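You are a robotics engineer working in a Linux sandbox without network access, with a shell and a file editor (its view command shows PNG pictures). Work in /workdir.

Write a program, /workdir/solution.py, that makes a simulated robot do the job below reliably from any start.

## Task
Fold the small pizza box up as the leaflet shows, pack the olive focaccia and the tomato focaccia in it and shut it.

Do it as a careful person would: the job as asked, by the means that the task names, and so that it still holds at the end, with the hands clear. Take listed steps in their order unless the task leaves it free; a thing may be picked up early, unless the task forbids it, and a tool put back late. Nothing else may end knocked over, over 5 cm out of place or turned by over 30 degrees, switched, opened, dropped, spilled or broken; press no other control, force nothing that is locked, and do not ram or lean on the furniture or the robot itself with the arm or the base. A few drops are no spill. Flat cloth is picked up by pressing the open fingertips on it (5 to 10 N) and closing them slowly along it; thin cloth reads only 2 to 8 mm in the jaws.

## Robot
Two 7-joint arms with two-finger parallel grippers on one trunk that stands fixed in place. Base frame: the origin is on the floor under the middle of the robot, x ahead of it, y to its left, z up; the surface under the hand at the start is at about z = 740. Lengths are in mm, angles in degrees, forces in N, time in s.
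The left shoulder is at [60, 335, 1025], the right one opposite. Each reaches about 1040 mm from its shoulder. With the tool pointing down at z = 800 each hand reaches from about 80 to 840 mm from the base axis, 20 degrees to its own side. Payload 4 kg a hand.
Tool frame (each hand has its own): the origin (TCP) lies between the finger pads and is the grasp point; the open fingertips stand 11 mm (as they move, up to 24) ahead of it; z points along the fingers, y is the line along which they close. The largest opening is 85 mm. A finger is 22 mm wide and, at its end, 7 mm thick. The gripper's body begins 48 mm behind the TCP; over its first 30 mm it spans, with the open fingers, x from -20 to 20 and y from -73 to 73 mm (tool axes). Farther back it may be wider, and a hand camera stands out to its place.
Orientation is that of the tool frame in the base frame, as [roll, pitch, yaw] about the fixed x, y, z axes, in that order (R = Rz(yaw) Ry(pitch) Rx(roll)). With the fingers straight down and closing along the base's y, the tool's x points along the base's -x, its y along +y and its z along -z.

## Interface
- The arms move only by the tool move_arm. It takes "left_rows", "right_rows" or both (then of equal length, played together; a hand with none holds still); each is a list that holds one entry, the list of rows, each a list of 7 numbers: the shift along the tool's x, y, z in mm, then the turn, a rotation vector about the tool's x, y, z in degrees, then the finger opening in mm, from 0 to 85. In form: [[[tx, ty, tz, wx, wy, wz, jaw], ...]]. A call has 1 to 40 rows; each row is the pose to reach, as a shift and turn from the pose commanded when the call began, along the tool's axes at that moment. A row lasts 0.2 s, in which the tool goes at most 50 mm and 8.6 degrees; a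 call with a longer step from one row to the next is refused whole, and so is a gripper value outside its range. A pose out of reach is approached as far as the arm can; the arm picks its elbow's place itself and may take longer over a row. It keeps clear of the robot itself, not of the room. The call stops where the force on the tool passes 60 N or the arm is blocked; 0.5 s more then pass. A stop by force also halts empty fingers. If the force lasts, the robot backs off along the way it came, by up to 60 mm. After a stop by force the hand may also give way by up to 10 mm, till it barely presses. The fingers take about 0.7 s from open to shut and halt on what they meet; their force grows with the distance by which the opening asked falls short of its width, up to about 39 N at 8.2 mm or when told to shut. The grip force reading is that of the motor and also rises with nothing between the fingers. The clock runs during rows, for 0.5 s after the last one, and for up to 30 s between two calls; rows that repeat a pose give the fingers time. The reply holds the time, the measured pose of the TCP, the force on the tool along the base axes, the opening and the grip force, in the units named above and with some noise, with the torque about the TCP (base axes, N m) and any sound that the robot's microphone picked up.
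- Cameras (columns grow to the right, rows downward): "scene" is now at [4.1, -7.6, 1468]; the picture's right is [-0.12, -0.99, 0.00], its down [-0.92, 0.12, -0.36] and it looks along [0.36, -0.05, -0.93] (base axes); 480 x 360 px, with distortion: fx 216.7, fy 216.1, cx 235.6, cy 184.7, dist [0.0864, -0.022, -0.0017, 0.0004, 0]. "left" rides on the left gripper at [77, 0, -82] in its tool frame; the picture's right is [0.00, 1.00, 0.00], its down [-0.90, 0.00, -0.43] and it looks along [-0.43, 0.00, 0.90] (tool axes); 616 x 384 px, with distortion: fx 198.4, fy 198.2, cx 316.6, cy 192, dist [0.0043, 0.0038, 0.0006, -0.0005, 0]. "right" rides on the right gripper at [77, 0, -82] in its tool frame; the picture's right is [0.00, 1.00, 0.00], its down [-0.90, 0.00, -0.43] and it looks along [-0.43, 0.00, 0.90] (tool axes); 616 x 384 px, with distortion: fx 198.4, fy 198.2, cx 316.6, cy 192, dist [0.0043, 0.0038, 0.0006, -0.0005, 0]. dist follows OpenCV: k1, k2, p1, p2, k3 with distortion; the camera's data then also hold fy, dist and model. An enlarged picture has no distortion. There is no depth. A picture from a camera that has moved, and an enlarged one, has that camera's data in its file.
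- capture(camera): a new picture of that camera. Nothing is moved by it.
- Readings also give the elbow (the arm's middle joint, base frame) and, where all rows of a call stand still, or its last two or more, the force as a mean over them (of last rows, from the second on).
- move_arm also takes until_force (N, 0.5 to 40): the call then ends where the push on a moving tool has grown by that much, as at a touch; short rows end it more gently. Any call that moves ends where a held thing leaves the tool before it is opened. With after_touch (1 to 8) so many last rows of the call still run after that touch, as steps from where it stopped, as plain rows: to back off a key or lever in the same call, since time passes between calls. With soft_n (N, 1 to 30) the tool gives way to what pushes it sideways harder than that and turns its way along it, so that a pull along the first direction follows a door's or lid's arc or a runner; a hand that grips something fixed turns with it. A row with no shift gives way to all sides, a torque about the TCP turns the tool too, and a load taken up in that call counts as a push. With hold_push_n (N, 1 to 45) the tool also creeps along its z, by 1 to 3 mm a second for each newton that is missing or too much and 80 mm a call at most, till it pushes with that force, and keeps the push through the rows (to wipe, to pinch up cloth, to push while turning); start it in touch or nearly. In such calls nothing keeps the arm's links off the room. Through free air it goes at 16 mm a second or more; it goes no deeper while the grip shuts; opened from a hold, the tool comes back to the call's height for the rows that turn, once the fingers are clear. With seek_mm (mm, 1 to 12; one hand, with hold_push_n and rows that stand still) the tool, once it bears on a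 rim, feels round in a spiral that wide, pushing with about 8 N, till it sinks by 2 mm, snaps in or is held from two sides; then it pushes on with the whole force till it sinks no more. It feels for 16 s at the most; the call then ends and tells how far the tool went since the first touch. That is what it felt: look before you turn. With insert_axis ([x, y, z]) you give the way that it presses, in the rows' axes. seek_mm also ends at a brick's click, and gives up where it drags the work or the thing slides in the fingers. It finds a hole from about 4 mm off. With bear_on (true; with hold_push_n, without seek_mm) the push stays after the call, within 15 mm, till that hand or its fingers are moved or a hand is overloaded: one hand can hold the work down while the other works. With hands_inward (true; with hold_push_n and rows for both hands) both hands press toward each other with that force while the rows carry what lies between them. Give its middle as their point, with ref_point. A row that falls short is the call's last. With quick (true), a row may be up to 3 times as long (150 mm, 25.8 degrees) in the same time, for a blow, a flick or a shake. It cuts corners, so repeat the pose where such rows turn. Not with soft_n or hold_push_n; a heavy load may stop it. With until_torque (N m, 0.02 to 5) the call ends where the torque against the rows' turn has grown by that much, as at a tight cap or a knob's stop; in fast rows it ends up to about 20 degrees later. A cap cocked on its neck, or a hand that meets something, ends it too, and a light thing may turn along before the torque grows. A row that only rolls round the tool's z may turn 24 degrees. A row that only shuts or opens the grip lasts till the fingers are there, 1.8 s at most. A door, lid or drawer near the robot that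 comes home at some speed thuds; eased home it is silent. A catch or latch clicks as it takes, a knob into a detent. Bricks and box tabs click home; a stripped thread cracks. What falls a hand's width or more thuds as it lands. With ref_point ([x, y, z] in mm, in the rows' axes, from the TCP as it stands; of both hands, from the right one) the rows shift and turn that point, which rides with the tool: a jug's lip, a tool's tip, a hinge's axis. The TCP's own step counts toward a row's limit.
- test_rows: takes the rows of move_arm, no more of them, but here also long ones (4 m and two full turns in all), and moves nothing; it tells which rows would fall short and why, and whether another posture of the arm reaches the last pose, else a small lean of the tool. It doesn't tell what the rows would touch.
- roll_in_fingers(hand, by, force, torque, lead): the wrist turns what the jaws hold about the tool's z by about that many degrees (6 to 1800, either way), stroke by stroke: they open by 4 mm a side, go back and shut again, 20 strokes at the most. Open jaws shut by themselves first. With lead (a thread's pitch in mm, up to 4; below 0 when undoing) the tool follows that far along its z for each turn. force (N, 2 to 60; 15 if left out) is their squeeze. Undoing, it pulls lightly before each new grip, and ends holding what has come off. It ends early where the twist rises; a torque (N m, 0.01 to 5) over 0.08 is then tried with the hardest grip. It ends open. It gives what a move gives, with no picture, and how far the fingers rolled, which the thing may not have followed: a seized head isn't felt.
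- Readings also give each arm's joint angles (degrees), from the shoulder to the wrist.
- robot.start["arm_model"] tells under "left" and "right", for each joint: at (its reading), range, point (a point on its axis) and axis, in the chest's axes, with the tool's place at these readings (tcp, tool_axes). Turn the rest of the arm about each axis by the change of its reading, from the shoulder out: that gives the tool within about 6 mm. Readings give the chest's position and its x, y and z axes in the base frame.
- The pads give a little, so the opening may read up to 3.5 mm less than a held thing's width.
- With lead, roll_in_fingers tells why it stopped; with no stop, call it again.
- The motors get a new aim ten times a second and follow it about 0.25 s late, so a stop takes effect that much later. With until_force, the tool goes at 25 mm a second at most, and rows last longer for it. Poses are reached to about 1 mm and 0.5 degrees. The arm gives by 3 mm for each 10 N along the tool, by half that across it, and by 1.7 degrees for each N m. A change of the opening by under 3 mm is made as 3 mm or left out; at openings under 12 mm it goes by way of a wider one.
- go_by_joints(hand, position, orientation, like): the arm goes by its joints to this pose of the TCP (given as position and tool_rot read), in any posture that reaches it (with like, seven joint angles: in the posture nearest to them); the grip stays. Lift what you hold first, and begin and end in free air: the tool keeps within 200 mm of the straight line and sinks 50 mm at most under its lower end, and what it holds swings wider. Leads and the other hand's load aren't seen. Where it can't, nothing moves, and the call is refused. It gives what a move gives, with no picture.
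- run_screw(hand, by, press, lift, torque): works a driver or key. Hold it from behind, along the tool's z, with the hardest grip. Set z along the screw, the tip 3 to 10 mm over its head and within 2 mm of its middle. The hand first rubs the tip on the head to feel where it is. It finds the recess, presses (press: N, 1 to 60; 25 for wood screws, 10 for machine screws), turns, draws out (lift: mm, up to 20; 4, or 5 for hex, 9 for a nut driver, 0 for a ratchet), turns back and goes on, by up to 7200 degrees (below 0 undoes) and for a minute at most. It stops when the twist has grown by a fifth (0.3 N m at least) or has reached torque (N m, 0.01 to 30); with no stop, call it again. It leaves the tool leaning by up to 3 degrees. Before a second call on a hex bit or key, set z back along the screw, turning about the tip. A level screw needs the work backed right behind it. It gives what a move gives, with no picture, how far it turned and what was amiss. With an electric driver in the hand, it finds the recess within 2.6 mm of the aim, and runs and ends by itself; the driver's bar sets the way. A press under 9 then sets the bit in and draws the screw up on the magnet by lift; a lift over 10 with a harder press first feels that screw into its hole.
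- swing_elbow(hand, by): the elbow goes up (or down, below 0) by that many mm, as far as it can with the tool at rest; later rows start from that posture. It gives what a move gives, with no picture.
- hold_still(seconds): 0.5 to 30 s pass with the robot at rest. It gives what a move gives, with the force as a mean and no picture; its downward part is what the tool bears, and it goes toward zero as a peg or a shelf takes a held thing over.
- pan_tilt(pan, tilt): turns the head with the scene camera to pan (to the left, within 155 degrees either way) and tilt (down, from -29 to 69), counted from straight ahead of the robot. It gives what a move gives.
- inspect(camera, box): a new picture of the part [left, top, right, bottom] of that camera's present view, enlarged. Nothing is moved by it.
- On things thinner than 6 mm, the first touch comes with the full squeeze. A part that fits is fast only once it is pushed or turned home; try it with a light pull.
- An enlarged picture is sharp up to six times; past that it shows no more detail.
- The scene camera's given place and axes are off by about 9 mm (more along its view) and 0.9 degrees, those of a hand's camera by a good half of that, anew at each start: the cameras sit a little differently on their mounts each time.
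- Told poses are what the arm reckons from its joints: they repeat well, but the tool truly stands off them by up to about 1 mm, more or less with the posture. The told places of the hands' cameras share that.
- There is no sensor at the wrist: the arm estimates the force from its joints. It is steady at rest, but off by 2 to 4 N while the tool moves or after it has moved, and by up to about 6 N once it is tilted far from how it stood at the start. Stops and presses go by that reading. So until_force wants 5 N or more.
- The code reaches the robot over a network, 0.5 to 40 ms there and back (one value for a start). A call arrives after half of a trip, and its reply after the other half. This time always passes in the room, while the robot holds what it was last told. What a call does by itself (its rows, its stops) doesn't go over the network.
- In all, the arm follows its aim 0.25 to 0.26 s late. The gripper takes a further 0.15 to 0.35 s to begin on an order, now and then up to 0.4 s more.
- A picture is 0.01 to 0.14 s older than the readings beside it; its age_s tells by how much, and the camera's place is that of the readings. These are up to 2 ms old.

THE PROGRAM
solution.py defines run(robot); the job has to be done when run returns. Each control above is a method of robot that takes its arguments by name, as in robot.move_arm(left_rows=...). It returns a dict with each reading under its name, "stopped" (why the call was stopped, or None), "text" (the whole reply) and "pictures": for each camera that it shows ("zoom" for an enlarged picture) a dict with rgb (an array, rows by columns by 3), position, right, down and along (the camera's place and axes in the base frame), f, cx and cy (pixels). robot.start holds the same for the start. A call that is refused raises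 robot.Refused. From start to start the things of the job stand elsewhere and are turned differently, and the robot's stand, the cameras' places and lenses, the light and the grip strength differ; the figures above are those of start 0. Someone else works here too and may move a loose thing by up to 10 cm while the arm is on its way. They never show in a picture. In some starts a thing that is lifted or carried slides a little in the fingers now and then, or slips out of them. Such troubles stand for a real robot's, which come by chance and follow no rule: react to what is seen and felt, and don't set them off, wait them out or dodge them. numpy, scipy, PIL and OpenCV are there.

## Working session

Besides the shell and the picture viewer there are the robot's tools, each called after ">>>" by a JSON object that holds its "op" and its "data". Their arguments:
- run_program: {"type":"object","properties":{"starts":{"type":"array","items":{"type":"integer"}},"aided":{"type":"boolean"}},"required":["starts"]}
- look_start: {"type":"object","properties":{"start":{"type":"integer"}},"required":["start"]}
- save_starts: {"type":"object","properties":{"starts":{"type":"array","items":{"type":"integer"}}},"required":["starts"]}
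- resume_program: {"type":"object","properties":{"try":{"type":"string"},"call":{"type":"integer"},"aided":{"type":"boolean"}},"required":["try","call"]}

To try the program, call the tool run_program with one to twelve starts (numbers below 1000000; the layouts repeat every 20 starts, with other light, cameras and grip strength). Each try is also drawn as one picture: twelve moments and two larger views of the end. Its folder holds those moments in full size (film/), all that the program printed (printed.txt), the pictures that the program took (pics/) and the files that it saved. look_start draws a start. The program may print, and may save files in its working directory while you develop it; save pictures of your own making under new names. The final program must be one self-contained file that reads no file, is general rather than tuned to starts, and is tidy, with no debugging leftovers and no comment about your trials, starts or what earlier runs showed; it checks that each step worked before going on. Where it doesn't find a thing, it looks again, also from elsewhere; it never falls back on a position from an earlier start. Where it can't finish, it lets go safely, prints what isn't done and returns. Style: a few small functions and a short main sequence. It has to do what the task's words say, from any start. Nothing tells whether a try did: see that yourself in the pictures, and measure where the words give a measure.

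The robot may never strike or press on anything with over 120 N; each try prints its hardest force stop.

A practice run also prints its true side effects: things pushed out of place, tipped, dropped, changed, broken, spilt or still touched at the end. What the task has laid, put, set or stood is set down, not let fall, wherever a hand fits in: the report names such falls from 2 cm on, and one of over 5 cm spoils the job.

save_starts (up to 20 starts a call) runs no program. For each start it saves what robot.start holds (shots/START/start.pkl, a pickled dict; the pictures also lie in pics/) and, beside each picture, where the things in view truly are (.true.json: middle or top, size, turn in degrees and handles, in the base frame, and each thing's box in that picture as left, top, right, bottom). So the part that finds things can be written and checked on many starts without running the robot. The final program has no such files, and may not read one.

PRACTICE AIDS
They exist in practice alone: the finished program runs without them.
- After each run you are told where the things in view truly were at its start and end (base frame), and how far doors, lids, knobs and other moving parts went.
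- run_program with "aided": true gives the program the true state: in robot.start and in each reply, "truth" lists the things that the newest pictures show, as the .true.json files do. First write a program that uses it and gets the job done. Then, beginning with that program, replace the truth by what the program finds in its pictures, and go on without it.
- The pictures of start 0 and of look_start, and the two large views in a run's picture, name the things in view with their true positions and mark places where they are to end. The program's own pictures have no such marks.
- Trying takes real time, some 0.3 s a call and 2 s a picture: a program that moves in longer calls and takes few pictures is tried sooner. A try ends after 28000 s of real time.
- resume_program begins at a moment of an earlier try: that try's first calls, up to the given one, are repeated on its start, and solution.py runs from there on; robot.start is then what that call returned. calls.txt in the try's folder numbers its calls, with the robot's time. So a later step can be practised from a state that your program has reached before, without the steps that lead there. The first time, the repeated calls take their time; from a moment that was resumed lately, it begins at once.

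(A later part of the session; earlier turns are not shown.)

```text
truly, parts that move: small pizza box right back ear turns from 90 (shut) to 0 (open) degrees: 0 at the start, -36.2 to 171.2 on the way, 89.6 at the end; small pizza box right lid wing turns from 90 (shut) to 0 (open) degrees: 0 at the start, 0 to 172 on the way, 99 at the end; small pizza box back wall turns from 90 (shut) to 0 (open) degrees: -0 at the start, -1.3 to 90.7 on the way, 87.6 at the end; small pizza box right side turns from 90 (shut) to 0 (open) degrees: 0 at the start, 0 to 147.9 on the way, 89.7 at the end; small pizza box lid turns from 90 (shut) to 0 (open) degrees: 0 at the start, -0.4 to 94.8 on the way, 94.8 at the end; small pizza box inner wall turns from 90 (shut) to 0 (open) degrees: -0 at the start, -0 to 145.8 on the way, 92 at the end; small pizza box right front ear turns from 90 (shut) to 0 (open) degrees: -0 at the start, -36.2 to 147.3 on the way, 89.6 at the end; small pizza box lid flap turns from 90 (shut) to 0 (open) degrees: 0 at the start, 0 to 111.1 on the way, 84.8 at the end

start 26: the program ran to its end; ended at 650 s after 352 calls; force stops 0; side effects: none; picture: runs/048_start26/film.png
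truly, at the start (base frame, mm): small pizza box middle [435.0, 308.0, 741.0], turned -108.0 degrees; olive focaccia middle [383.0, 47.0, 758.0], turned -87.0 degrees; small pizza box inside top [437.0, 307.0, 743.0], turned -108.0 degrees; tomato focaccia middle [391.0, -37.0, 758.0], turned -83.0 degrees; focaccia board middle [387.0, 5.0, 744.0], turned -85.0 degrees; small pizza box left side middle [469.0, 416.0, 741.0], turned to 0.0 degrees (shut 90.0, open 0.0); small pizza box left front ear middle [367.0, 448.0, 741.0], turned to -0.0 degrees (shut 90.0, open 0.0); small pizza box left back ear middle [570.0, 384.0, 741.0], turned to 0.0 degrees (shut 90.0, open 0.0); small pizza box front wall middle [334.0, 340.0, 741.0], turned to -0.0 degrees (shut 90.0, open 0.0); small pizza box wall top middle [307.0, 348.0, 741.0], turned to -0.0 degrees (shut 90.0, open 0.0); small pizza box back wall middle [536.0, 276.0, 741.0], turned to -0.0 degrees (shut 90.0, open 0.0); small pizza box inner wall middle [281.0, 356.0, 741.0], turned to 0.0 degrees (shut 90.0, open 0.0); small pizza box right side middle [401.0, 199.0, 741.0], turned to 0.0 degrees (shut 90.0, open 0.0); pizza box leaflet middle [631.0, 670.0, 873.0], turned -91.0 degrees; small pizza box right back ear middle [502.0, 168.0, 741.0], turned to 0.0 degrees (shut 90.0, open 0.0); small pizza box left lid wing middle [667.0, 343.0, 741.0], turned to 0.0 degrees (shut 90.0, open 0.0)
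truly, at the end (base frame, mm): small pizza box middle [360.0, 223.0, 741.0], turned -89.0 degrees; small pizza box inside top [362.0, 224.0, 743.0], turned -89.0 degrees; small pizza box left lid wing middle [363.0, 305.0, 768.0], turned to 99.1 degrees (shut 90.0, open 0.0); small pizza box right lid wing middle [366.0, 142.0, 768.0], turned to 98.8 degrees (shut 90.0, open 0.0); small pizza box left side middle [358.0, 312.0, 766.0], turned to 90.0 degrees (shut 90.0, open 0.0); small pizza box right side middle [362.0, 134.0, 766.0], turned to 89.8 degrees (shut 90.0, open 0.0); focaccia board middle [387.0, 4.0, 744.0], turned -85.0 degrees; small pizza box lid middle [367.0, 224.0, 787.0], turned to 94.8 degrees (shut 90.0, open 0.0); small pizza box back wall middle [443.0, 225.0, 766.0], turned to 87.6 degrees (shut 90.0, open 0.0); small pizza box wall top middle [281.0, 222.0, 790.0], turned to 94.8 degrees (shut 90.0, open 0.0); small pizza box lid flap middle [290.0, 222.0, 764.0], turned to 84.8 degrees (shut 90.0, open 0.0); small pizza box inner wall middle [285.0, 222.0, 766.0], turned to 84.4 degrees (shut 90.0, open 0.0); small pizza box front wall middle [278.0, 222.0, 766.0], turned to 89.4 degrees (shut 90.0, open 0.0); pizza box leaflet middle [631.0, 670.0, 873.0], turned -91.0 degrees
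truly, parts that move: small pizza box left side turns from 90 (shut) to 0 (open) degrees: 0 at the start, 0 to 152.6 on the way, 90 at the end; small pizza box left front ear turns from 90 (shut) to 0 (open) degrees: -0 at the start, -52.7 to 147.9 on the way, 89.6 at the end; small pizza box left back ear turns from 90 (shut) to 0 (open) degrees: 0 at the start, -52.7 to 170.4 on the way, 89.4 at the end; small pizza box front wall turns from 90 (shut) to 0 (open) degrees: -0 at the start, -0 to 90.5 on the way, 89.4 at the end; small pizza box wall top turns from 90 (shut) to 0 (open) degrees: -0 at the start, -0.2 to 129.8 on the way, 94.8 at the end; small pizza box back wall turns from 90 (shut) to 0 (open) degrees: -0 at the start, -2.1 to 90.7 on the way, 87.6 at the end; small pizza box inner wall turns from 90 (shut) to 0 (open) degrees: 0 at the start, 0 to 106.7 on the way, 84.4 at the end; small pizza box right side turns from 90 (shut) to 0 (open) degrees: 0 at the start, 0 to 157.2 on the way, 89.8 at the end
curl_front: the edge of the inner wall slipped off the finger

start 29: the program ran to its end; ended at 738 s after 402 calls; force stops 0; side effects: none; picture: runs/048_start29/film.png
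truly, at the start (base frame, mm): small pizza box middle [505.0, 229.0, 741.0], turned -94.0 degrees; olive focaccia middle [586.0, -69.0, 758.0], turned 74.0 degrees; small pizza box inside top [507.0, 229.0, 743.0], turned -94.0 degrees; tomato focaccia middle [606.0, 13.0, 758.0], turned 78.0 degrees; small pizza box front wall middle [399.0, 237.0, 741.0], turned to -0.0 degrees (shut 90.0, open 0.0); small pizza box left side middle [514.0, 343.0, 741.0], turned to 0.0 degrees (shut 90.0, open 0.0); focaccia board middle [596.0, -28.0, 744.0], turned 76.0 degrees; small pizza box left front ear middle [407.0, 350.0, 741.0], turned to -0.0 degrees (shut 90.0, open 0.0); small pizza box wall top middle [372.0, 239.0, 741.0], turned to -0.0 degrees (shut 90.0, open 0.0); small pizza box inner wall middle [344.0, 241.0, 741.0], turned to -0.0 degrees (shut 90.0, open 0.0); small pizza box back wall middle [611.0, 222.0, 741.0], turned to -0.0 degrees (shut 90.0, open 0.0); small pizza box right side middle [497.0, 116.0, 741.0], turned to 0.0 degrees (shut 90.0, open 0.0); small pizza box left back ear middle [619.0, 335.0, 741.0], turned to 0.0 degrees (shut 90.0, open 0.0); small pizza box right front ear middle [390.0, 124.0, 741.0], turned to -0.0 degrees (shut 90.0, open 0.0); small pizza box right back ear middle [603.0, 108.0, 741.0], turned to 0.0 degrees (shut 90.0, open 0.0); small pizza box lid middle [712.0, 214.0, 741.0], turned to 0.0 degrees (shut 90.0, open 0.0)
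truly, at the end (base frame, mm): small pizza box middle [409.0, 260.0, 741.0], turned -101.0 degrees; small pizza box inside top [411.0, 260.0, 743.0], turned -101.0 degrees; small pizza box left lid wing middle [428.0, 339.0, 768.0], turned to 98.9 degrees (shut 90.0, open 0.0); small pizza box left side middle [425.0, 347.0, 766.0], turned to 89.7 degrees (shut 90.0, open 0.0); small pizza box right lid wing middle [398.0, 179.0, 768.0], turned to 98.9 degrees (shut 90.0, open 0.0); small pizza box lid middle [416.0, 259.0, 787.0], turned to 94.5 degrees (shut 90.0, open 0.0); small pizza box right side middle [392.0, 172.0, 766.0], turned to 89.7 degrees (shut 90.0, open 0.0); small pizza box back wall middle [490.0, 245.0, 766.0], turned to 87.9 degrees (shut 90.0, open 0.0); small pizza box wall top middle [332.0, 274.0, 791.0], turned to 87.6 degrees (shut 90.0, open 0.0); small pizza box inner wall middle [336.0, 274.0, 767.0], turned to 91.6 degrees (shut 90.0, open 0.0); small pizza box lid flap middle [340.0, 273.0, 764.0], turned to 85.2 degrees (shut 90.0, open 0.0); small pizza box front wall middle [328.0, 275.0, 766.0], turned to 89.4 degrees (shut 90.0, open 0.0); focaccia board middle [596.0, -28.0, 744.0], turned 76.0 degrees; pizza box leaflet middle [751.0, 602.0, 873.0], turned -85.0 degrees
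truly, parts that move: small pizza box front wall turns from 90 (shut) to 0 (open) degrees: -0 at the start, -0 to 90.6 on the way, 89.4 at the end; small pizza box left side turns from 90 (shut) to 0 (open) degrees: 0 at the start, 0 to 150.3 on the way, 89.7 at the end; small pizza box left front ear turns from 90 (shut) to 0 (open) degrees: -0 at the start, -44 to 144.1 on the way, 89.6 at the end; small pizza box wall top turns from 90 (shut) to 0 (open) degrees: -0 at the start, -0.1 to 91 on the way, 87.6 at the end; small pizza box inner wall turns from 90 (shut) to 0 (open) degrees: -0 at the start, -0 to 132.6 on the way, 91.6 at the end; small pizza box back wall turns from 90 (shut) to 0 (open) degrees: -0 at the start, -1.4 to 90.7 on the way, 87.9 at the end; small pizza box right side turns from 90 (shut) to 0 (open) degrees: 0 at the start, 0 to 160.1 on the way, 89.7 at the end; small pizza box left back ear turns from 90 (shut) to 0 (open) degrees: 0 at the start, -44 to 171 on the way, 91.1 at the end
Packing: stopped in row 3 (right hand): the held thing left the tool; the commanded pose is now the measured one
Packing: stopped in row 3 (right hand): the held thing left the tool; the commanded pose is now the measured one

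start 30: the program ran to its end; ended at 640 s after 350 calls; force stops 0; side effects: none; picture: runs/048_start30/film.png
truly, at the start (base frame, mm): small pizza box middle [479.0, 183.0, 741.0], turned -127.0 degrees; olive focaccia middle [531.0, -168.0, 758.0], turned -136.0 degrees; small pizza box inside top [480.0, 182.0, 743.0], turned -127.0 degrees; tomato focaccia middle [473.0, -229.0, 758.0], turned -132.0 degrees; focaccia board middle [502.0, -198.0, 744.0], turned -134.0 degrees; small pizza box left side middle [548.0, 273.0, 741.0], turned to 0.0 degrees (shut 90.0, open 0.0); small pizza box front wall middle [394.0, 247.0, 741.0], turned to -0.0 degrees (shut 90.0, open 0.0); small pizza box left front ear middle [462.0, 338.0, 741.0], turned to -0.0 degrees (shut 90.0, open 0.0); small pizza box wall top middle [372.0, 264.0, 741.0], turned to -0.0 degrees (shut 90.0, open 0.0); small pizza box back wall middle [563.0, 118.0, 741.0], turned to -0.0 degrees (shut 90.0, open 0.0); small pizza box left back ear middle [632.0, 209.0, 741.0], turned to 0.0 degrees (shut 90.0, open 0.0); small pizza box inner wall middle [350.0, 281.0, 741.0], turned to -0.0 degrees (shut 90.0, open 0.0); small pizza box right side middle [410.0, 93.0, 741.0], turned to 0.0 degrees (shut 90.0, open 0.0); small pizza box right front ear middle [324.0, 158.0, 741.0], turned to -0.0 degrees (shut 90.0, open 0.0); small pizza box right lid wing middle [583.0, -27.0, 741.0], turned to 0.0 degrees (shut 90.0, open 0.0); small pizza box right back ear middle [494.0, 28.0, 741.0], turned to 0.0 degrees (shut 90.0, open 0.0)
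truly, at the end (base frame, mm): small pizza box middle [379.0, 93.0, 741.0], turned -88.0 degrees; small pizza box inside top [380.0, 93.0, 743.0], turned -88.0 degrees; small pizza box right lid wing middle [385.0, 12.0, 768.0], turned to 99.1 degrees (shut 90.0, open 0.0); small pizza box left lid wing middle [381.0, 175.0, 768.0], turned to 99.5 degrees (shut 90.0, open 0.0); small pizza box right side middle [381.0, 4.0, 766.0], turned to 89.7 degrees (shut 90.0, open 0.0); small pizza box left side middle [376.0, 182.0, 766.0], turned to 89.7 degrees (shut 90.0, open 0.0); small pizza box lid middle [385.0, 94.0, 787.0], turned to 94.4 degrees (shut 90.0, open 0.0); small pizza box back wall middle [461.0, 96.0, 766.0], turned to 88.0 degrees (shut 90.0, open 0.0); focaccia board middle [502.0, -198.0, 744.0], turned -134.0 degrees; small pizza box wall top middle [300.0, 91.0, 791.0], turned to 87.1 degrees (shut 90.0, open 0.0); small pizza box lid flap middle [308.0, 91.0, 764.0], turned to 85.4 degrees (shut 90.0, open 0.0); small pizza box inner wall middle [304.0, 91.0, 767.0], turned to 92.0 degrees (shut 90.0, open 0.0); small pizza box front wall middle [297.0, 91.0, 766.0], turned to 89.4 degrees (shut 90.0, open 0.0); pizza box leaflet middle [761.0, 493.0, 873.0], turned -91.0 degrees
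truly, parts that move: small pizza box left side turns from 90 (shut) to 0 (open) degrees: 0 at the start, 0 to 147.5 on the way, 89.7 at the end; small pizza box front wall turns from 90 (shut) to 0 (open) degrees: -0 at the start, -0 to 90.7 on the way, 89.4 at the end; small pizza box left front ear turns from 90 (shut) to 0 (open) degrees: -0 at the start, -34.7 to 146.6 on the way, 89.6 at the end; small pizza box wall top turns from 90 (shut) to 0 (open) degrees: -0 at the start, -0 to 90.6 on the way, 87.1 at the end; small pizza box back wall turns from 90 (shut) to 0 (open) degrees: -0 at the start, -1 to 90.7 on the way, 88 at the end; small pizza box left back ear turns from 90 (shut) to 0 (open) degrees: 0 at the start, -34.7 to 171.4 on the way, 92.2 at the end; small pizza box inner wall turns from 90 (shut) to 0 (open) degrees: -0 at the start, -0 to 144.4 on the way, 92 at the end; small pizza box right side turns from 90 (shut) to 0 (open) degrees: 0 at the start, 0 to 146.4 on the way, 89.7 at the end
Packing: stopped in row 9 (right hand): the held thing left the tool; the commanded pose is now the measured one

start 32: the program ran to its end; ended at 614 s after 331 calls; force stops 0; side effects: none; picture: runs/048_start32/film.png
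truly, at the start (base frame, mm): small pizza box middle [525.0, 173.0, 741.0], turned -107.0 degrees; olive focaccia middle [616.0, -155.0, 758.0], turned -134.0 degrees; small pizza box inside top [526.0, 172.0, 743.0], turned -107.0 degrees; tomato focaccia middle [560.0, -218.0, 758.0], turned -130.0 degrees; small pizza box front wall middle [423.0, 204.0, 741.0], turned to -0.0 degrees (shut 90.0, open 0.0); small pizza box left side middle [558.0, 282.0, 741.0], turned to 0.0 degrees (shut 90.0, open 0.0); small pizza box wall top middle [396.0, 212.0, 741.0], turned to -0.0 degrees (shut 90.0, open 0.0); small pizza box back wall middle [626.0, 142.0, 741.0], turned to -0.0 degrees (shut 90.0, open 0.0); small pizza box right side middle [491.0, 64.0, 741.0], turned to 0.0 degrees (shut 90.0, open 0.0); focaccia board middle [588.0, -186.0, 744.0], turned -132.0 degrees; small pizza box left front ear middle [455.0, 313.0, 741.0], turned to -0.0 degrees (shut 90.0, open 0.0); small pizza box inner wall middle [370.0, 220.0, 741.0], turned to 0.0 degrees (shut 90.0, open 0.0); small pizza box right front ear middle [389.0, 96.0, 741.0], turned to -0.0 degrees (shut 90.0, open 0.0); small pizza box left back ear middle [659.0, 250.0, 741.0], turned to 0.0 degrees (shut 90.0, open 0.0); small pizza box right back ear middle [593.0, 33.0, 741.0], turned to 0.0 degrees (shut 90.0, open 0.0); small pizza box lid middle [723.0, 112.0, 741.0], turned to 0.0 degrees (shut 90.0, open 0.0)
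truly, at the end (base frame, mm): small pizza box middle [410.0, 82.0, 741.0], turned -77.0 degrees; small pizza box inside top [412.0, 83.0, 743.0], turned -77.0 degrees; small pizza box right lid wing middle [433.0, 4.0, 768.0], turned to 99.0 degrees (shut 90.0, open 0.0); small pizza box right side middle [430.0, -4.0, 766.0], turned to 89.6 degrees (shut 90.0, open 0.0); small pizza box left lid wing middle [396.0, 163.0, 768.0], turned to 99.2 degrees (shut 90.0, open 0.0); small pizza box lid middle [417.0, 84.0, 787.0], turned to 94.6 degrees (shut 90.0, open 0.0); small pizza box left side middle [390.0, 169.0, 766.0], turned to 89.6 degrees (shut 90.0, open 0.0); small pizza box back wall middle [490.0, 101.0, 766.0], turned to 87.9 degrees (shut 90.0, open 0.0); small pizza box wall top middle [333.0, 65.0, 791.0], turned to 86.1 degrees (shut 90.0, open 0.0); small pizza box inner wall middle [337.0, 66.0, 767.0], turned to 93.0 degrees (shut 90.0, open 0.0); small pizza box lid flap middle [341.0, 67.0, 764.0], turned to 85.2 degrees (shut 90.0, open 0.0); small pizza box front wall middle [330.0, 64.0, 766.0], turned to 89.4 degrees (shut 90.0, open 0.0); focaccia board middle [588.0, -186.0, 744.0], turned -132.0 degrees; pizza box leaflet middle [779.0, 551.0, 873.0], turned -92.0 degrees
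truly, parts that move: small pizza box front wall turns from 90 (shut) to 0 (open) degrees: -0 at the start, -0 to 90.6 on the way, 89.4 at the end; small pizza box left side turns from 90 (shut) to 0 (open) degrees: 0 at the start, 0 to 147 on the way, 89.6 at the end; small pizza box wall top turns from 90 (shut) to 0 (open) degrees: -0 at the start, -0 to 89.7 on the way, 86.1 at the end; small pizza box back wall turns from 90 (shut) to 0 (open) degrees: -0 at the start, -0.3 to 90.7 on the way, 87.9 at the end; small pizza box right side turns from 90 (shut) to 0 (open) degrees: 0 at the start, 0 to 151.4 on the way, 89.6 at the end; small pizza box left front ear turns from 90 (shut) to 0 (open) degrees: -0 at the start, -30.9 to 147.6 on the way, 89.6 at the end; small pizza box inner wall turns from 90 (shut) to 0 (open) degrees: 0 at the start, 0 to 146.9 on the way, 93 at the end; small pizza box right front ear turns from 90 (shut) to 0 (open) degrees: -0 at the start, -48.3 to 145.7 on the way, 89.6 at the end

start 35: the program ran to its end; ended at 655 s after 349 calls; force stops 0; side effects: focaccia broken; picture: runs/048_start35/film.png
truly, at the start (base frame, mm): small pizza box middle [499.0, 70.0, 741.0], turned -122.0 degrees; olive focaccia middle [399.0, -223.0, 758.0], turned -20.0 degrees; small pizza box inside top [500.0, 69.0, 743.0], turned -122.0 degrees; tomato focaccia middle [478.0, -249.0, 758.0], turned -16.0 degrees; small pizza box front wall middle [409.0, 127.0, 741.0], turned to -0.0 degrees (shut 90.0, open 0.0); focaccia board middle [439.0, -236.0, 744.0], turned -18.0 degrees; small pizza box wall top middle [386.0, 142.0, 741.0], turned to -0.0 degrees (shut 90.0, open 0.0); small pizza box inner wall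 middle [362.0, 157.0, 741.0], turned to 0.0 degrees (shut 90.0, open 0.0); small pizza box right front ear middle [347.0, 32.0, 741.0], turned to -0.0 degrees (shut 90.0, open 0.0); small pizza box right side middle [438.0, -26.0, 741.0], turned to 0.0 degrees (shut 90.0, open 0.0); small pizza box left front ear middle [469.0, 223.0, 741.0], turned to -0.0 degrees (shut 90.0, open 0.0); small pizza box left side middle [560.0, 166.0, 741.0], turned to 0.0 degrees (shut 90.0, open 0.0); small pizza box back wall middle [588.0, 13.0, 741.0], turned to -0.0 degrees (shut 90.0, open 0.0); small pizza box right back ear middle [527.0, -82.0, 741.0], turned to 0.0 degrees (shut 90.0, open 0.0); small pizza box right lid wing middle [621.0, -130.0, 741.0], turned to 0.0 degrees (shut 90.0, open 0.0); small pizza box left back ear middle [649.0, 109.0, 741.0], turned to 0.0 degrees (shut 90.0, open 0.0)
truly, at the end (base frame, mm): small pizza box middle [359.0, 42.0, 741.0], turned -88.0 degrees; small pizza box inside top [361.0, 42.0, 743.0], turned -88.0 degrees; small pizza box right lid wing middle [367.0, -39.0, 768.0], turned to 99.0 degrees (shut 90.0, open 0.0); small pizza box right side middle [363.0, -47.0, 766.0], turned to 89.6 degrees (shut 90.0, open 0.0); small pizza box left lid wing middle [360.0, 124.0, 768.0], turned to 99.1 degrees (shut 90.0, open 0.0); small pizza box left side middle [356.0, 131.0, 766.0], turned to 89.6 degrees (shut 90.0, open 0.0); small pizza box lid middle [366.0, 43.0, 787.0], turned to 94.3 degrees (shut 90.0, open 0.0); small pizza box back wall middle [442.0, 45.0, 766.0], turned to 88.2 degrees (shut 90.0, open 0.0); focaccia board middle [439.0, -236.0, 744.0], turned -18.0 degrees; small pizza box left front ear middle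 [279.0, 99.0, 766.0], turned to 89.6 degrees (shut 90.0, open 0.0); small pizza box wall top middle [281.0, 39.0, 791.0], turned to 85.8 degrees (shut 90.0, open 0.0); small pizza box inner wall middle [285.0, 39.0, 767.0], turned to 93.4 degrees (shut 90.0, open 0.0); small pizza box front wall middle [277.0, 39.0, 766.0], turned to 89.4 degrees (shut 90.0, open 0.0); pizza box leaflet middle [672.0, 485.0, 873.0], turned -93.0 degrees
truly, parts that move: small pizza box front wall turns from 90 (shut) to 0 (open) degrees: -0 at the start, -0 to 90.7 on the way, 89.4 at the end; small pizza box wall top turns from 90 (shut) to 0 (open) degrees: -0 at the start, -0 to 89.5 on the way, 85.8 at the end; small pizza box inner wall turns from 90 (shut) to 0 (open) degrees: 0 at the start, 0 to 147.1 on the way, 93.4 at the end; small pizza box right front ear turns from 90 (shut) to 0 (open) degrees: -0 at the start, -36.6 to 144.7 on the way, 89.6 at the end; small pizza box right side turns from 90 (shut) to 0 (open) degrees: 0 at the start, 0 to 148.1 on the way, 89.6 at the end; small pizza box left front ear turns from 90 (shut) to 0 (open) degrees: -0 at the start, -48.6 to 148.3 on the way, 89.6 at the end; small pizza box left side turns from 90 (shut) to 0 (open) degrees: 0 at the start, 0 to 151.5 on the way, 89.6 at the end; small pizza box back wall turns from 90 (shut) to 0 (open) degrees: -0 at the start, -0.3 to 90.7 on the way, 88.2 at the end

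start 36: the program ran to its end; ended at 745 s after 398 calls; force stops 0; side effects: none; picture: runs/048_start36/film.png
truly, at the start (base frame, mm): small pizza box middle [493.0, 309.0, 741.0], turned -87.0 degrees; olive focaccia middle [479.0, -7.0, 758.0], turned 106.0 degrees; small pizza box inside top [495.0, 310.0, 743.0], turned -87.0 degrees; tomato focaccia middle [453.0, 73.0, 758.0], turned 110.0 degrees; small pizza box left side middle [488.0, 423.0, 741.0], turned to 0.0 degrees (shut 90.0, open 0.0); small pizza box left front ear middle [381.0, 418.0, 741.0], turned to -0.0 degrees (shut 90.0, open 0.0); small pizza box front wall middle [387.0, 305.0, 741.0], turned to -0.0 degrees (shut 90.0, open 0.0); small pizza box left back ear middle [594.0, 428.0, 741.0], turned to 0.0 degrees (shut 90.0, open 0.0); small pizza box wall top middle [359.0, 303.0, 741.0], turned to -0.0 degrees (shut 90.0, open 0.0); small pizza box back wall middle [600.0, 314.0, 741.0], turned to -0.0 degrees (shut 90.0, open 0.0); small pizza box inner wall middle [332.0, 302.0, 741.0], turned to 0.0 degrees (shut 90.0, open 0.0); small pizza box right side middle [499.0, 196.0, 741.0], turned to 0.0 degrees (shut 90.0, open 0.0); small yellow t-shirt middle [648.0, -310.0, 772.0], its own corners (two of the hem, then the upper outer ends) [[569.0, -315.0, 741.0], [641.0, -307.0, 741.0], [697.0, -409.0, 741.0], [593.0, -234.0, 741.0]], the middle of its top edge [732.0, -333.0, 745.0], 21% lying open; small pizza box right front ear middle [391.0, 191.0, 741.0], turned to -0.0 degrees (shut 90.0, open 0.0); small pizza box left lid wing middle [699.0, 422.0, 741.0], turned to 0.0 degrees (shut 90.0, open 0.0); small pizza box right back ear middle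 [604.0, 201.0, 741.0], turned to 0.0 degrees (shut 90.0, open 0.0)
truly, at the end (base frame, mm): small pizza box middle [362.0, 280.0, 741.0], turned -97.0 degrees; small pizza box inside top [363.0, 280.0, 743.0], turned -97.0 degrees; small pizza box left lid wing middle [375.0, 360.0, 768.0], turned to 100.2 degrees (shut 90.0, open 0.0); small pizza box left side middle [372.0, 369.0, 766.0], turned to 89.8 degrees (shut 90.0, open 0.0); small pizza box right lid wing middle [356.0, 199.0, 768.0], turned to 98.8 degrees (shut 90.0, open 0.0); small pizza box right side middle [351.0, 192.0, 766.0], turned to 89.8 degrees (shut 90.0, open 0.0); small pizza box lid middle [368.0, 280.0, 787.0], turned to 94.4 degrees (shut 90.0, open 0.0); focaccia board middle [466.0, 33.0, 744.0], turned 108.0 degrees; small pizza box back wall middle [443.0, 271.0, 766.0], turned to 88.2 degrees (shut 90.0, open 0.0); small pizza box left front ear middle [289.0, 350.0, 766.0], turned to 85.8 degrees (shut 90.0, open 0.0); small pizza box inner wall middle [266.0, 292.0, 787.0], turned to 43.7 degrees (shut 90.0, open 0.0); small pizza box right front ear middle [275.0, 231.0, 766.0], turned to 85.8 degrees (shut 90.0, open 0.0); small pizza box lid flap middle [289.0, 289.0, 764.0], turned to 77.1 degrees (shut 90.0, open 0.0); small pizza box wall top middle [243.0, 295.0, 774.0], turned to 75.0 degrees (shut 90.0, open 0.0); small pizza box front wall middle [261.0, 293.0, 756.0], turned to 37.1 degrees (shut 90.0, open 0.0); pizza box leaflet middle [706.0, 660.0, 873.0], turned -89.0 degrees
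truly, parts that move: small pizza box left side turns from 90 (shut) to 0 (open) degrees: 0 at the start, 0 to 145.8 on the way, 89.8 at the end; small pizza box left front ear turns from 90 (shut) to 0 (open) degrees: -0 at the start, -27.9 to 144.6 on the way, 85.8 at the end; small pizza box front wall turns from 90 (shut) to 0 (open) degrees: -0 at the start, -0.1 to 88.8 on the way, 37.1 at the end; small pizza box left back ear turns from 90 (shut) to 0 (open) degrees: 0 at the start, -27.8 to 168.6 on the way, 94 at the end; small pizza box wall top turns from 90 (shut) to 0 (open) degrees: -0 at the start, -0 to 152.8 on the way, 75 at the end; small pizza box back wall turns from 90 (shut) to 0 (open) degrees: -0 at the start, -0.1 to 90.6 on the way, 88.2 at the end; small pizza box inner wall turns from 90 (shut) to 0 (open) degrees: 0 at the start, 0 to 84.1 on the way, 43.7 at the end; small pizza box right side turns from 90 (shut) to 0 (open) degrees: 0 at the start, 0 to 145.5 on the way, 89.8 at the end
fold_side: the edge of the right side slipped off the finger
fold_side: the edge of the right side slipped off the finger
fold_front: the inner wall does not close on the ears
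fold_front: the inner wall does not close on the ears

start 37: the program ran to its end; ended at 653 s after 359 calls; force stops 0; side effects: none; picture: runs/048_start37/film.png
truly, at the start (base frame, mm): small pizza box middle [544.0, 175.0, 741.0], turned -91.0 degrees; olive focaccia middle [549.0, -164.0, 758.0], turned 119.0 degrees; small pizza box inside top [545.0, 175.0, 743.0], turned -91.0 degrees; tomato focaccia middle [505.0, -93.0, 758.0], turned 123.0 degrees; small pizza box front wall middle [437.0, 177.0, 741.0], turned to -0.0 degrees (shut 90.0, open 0.0); small pizza box left side middle [546.0, 288.0, 741.0], turned to 0.0 degrees (shut 90.0, open 0.0); small pizza box left front ear middle [439.0, 290.0, 741.0], turned to -0.0 degrees (shut 90.0, open 0.0); small pizza box wall top middle [410.0, 178.0, 741.0], turned to -0.0 degrees (shut 90.0, open 0.0); small pizza box inner wall middle [382.0, 178.0, 741.0], turned to -0.0 degrees (shut 90.0, open 0.0); small pizza box back wall middle [650.0, 172.0, 741.0], turned to -0.0 degrees (shut 90.0, open 0.0); small pizza box right side middle [541.0, 61.0, 741.0], turned to 0.0 degrees (shut 90.0, open 0.0); small pizza box left back ear middle [652.0, 286.0, 741.0], turned to 0.0 degrees (shut 90.0, open 0.0); small pizza box right front ear middle [434.0, 63.0, 741.0], turned to -0.0 degrees (shut 90.0, open 0.0); small pizza box right back ear middle [647.0, 59.0, 741.0], turned to 0.0 degrees (shut 90.0, open 0.0); small pizza box lid middle [751.0, 170.0, 741.0], turned to 0.0 degrees (shut 90.0, open 0.0); focaccia board middle [527.0, -129.0, 744.0], turned 121.0 degrees
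truly, at the end (base frame, mm): small pizza box middle [390.0, 151.0, 741.0], turned -88.0 degrees; small pizza box inside top [392.0, 151.0, 743.0], turned -88.0 degrees; small pizza box left lid wing middle [393.0, 232.0, 768.0], turned to 99.9 degrees (shut 90.0, open 0.0); small pizza box right lid wing middle [397.0, 69.0, 768.0], turned to 99.0 degrees (shut 90.0, open 0.0); small pizza box left side middle [388.0, 240.0, 766.0], turned to 89.6 degrees (shut 90.0, open 0.0); small pizza box right side middle [393.0, 62.0, 766.0], turned to 89.6 degrees (shut 90.0, open 0.0); small pizza box lid middle [397.0, 151.0, 787.0], turned to 94.8 degrees (shut 90.0, open 0.0); small pizza box back wall middle [473.0, 153.0, 766.0], turned to 87.6 degrees (shut 90.0, open 0.0); focaccia board middle [527.0, -129.0, 744.0], turned 121.0 degrees; small pizza box wall top middle [312.0, 149.0, 791.0], turned to 87.8 degrees (shut 90.0, open 0.0); small pizza box lid flap middle [320.0, 149.0, 764.0], turned to 84.9 degrees (shut 90.0, open 0.0); small pizza box inner wall middle [316.0, 149.0, 767.0], turned to 91.4 degrees (shut 90.0, open 0.0); small pizza box front wall middle [308.0, 148.0, 766.0], turned to 89.4 degrees (shut 90.0, open 0.0); pizza box leaflet middle [743.0, 566.0, 873.0], turned -97.0 degrees
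truly, parts that move: small pizza box front wall turns from 90 (shut) to 0 (open) degrees: -0 at the start, -0 to 90.6 on the way, 89.4 at the end; small pizza box left side turns from 90 (shut) to 0 (open) degrees: 0 at the start, 0 to 145.3 on the way, 89.6 at the end; small pizza box left front ear turns from 90 (shut) to 0 (open) degrees: -0 at the start, -26.7 to 146.3 on the way, 89.6 at the end; small pizza box wall top turns from 90 (shut) to 0 (open) degrees: -0 at the start, -0 to 91.3 on the way, 87.8 at the end; small pizza box inner wall turns from 90 (shut) to 0 (open) degrees: -0 at the start, -0 to 143.3 on the way, 91.4 at the end; small pizza box back wall turns from 90 (shut) to 0 (open) degrees: -0 at the start, -1.3 to 90.7 on the way, 87.6 at the end; small pizza box right side turns from 90 (shut) to 0 (open) degrees: 0 at the start, 0 to 146.8 on the way, 89.6 at the end; small pizza box left back ear turns from 90 (shut) to 0 (open) degrees: 0 at the start, -26.7 to 172 on the way, 89.4 at the end
Packing: the focaccia is not where it was seen
Packing: the focaccia is not where it was seen
```

```bash
cd /workdir; ls; ls runs | tail -20; wc -l src/*
```

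```text
__pycache__
dev
pics
runs
shots
solution.py
src
start0
045_start7
045_start9
046_start15
047_start0
047_start13
047_start15
047_start16
047_start6
047_start7
047_start9
048_start21
048_start22
048_start24
048_start26
048_start29
048_start30
048_start32
048_start35
048_start36
048_start37
  132 src/a_geom.py
  170 src/b_arms.py
  232 src/c_vision.py
  109 src/d_plan.py
  113 src/e_job.py
  180 src/f_fold.py
  217 src/g_pack.py
 1153 total
```

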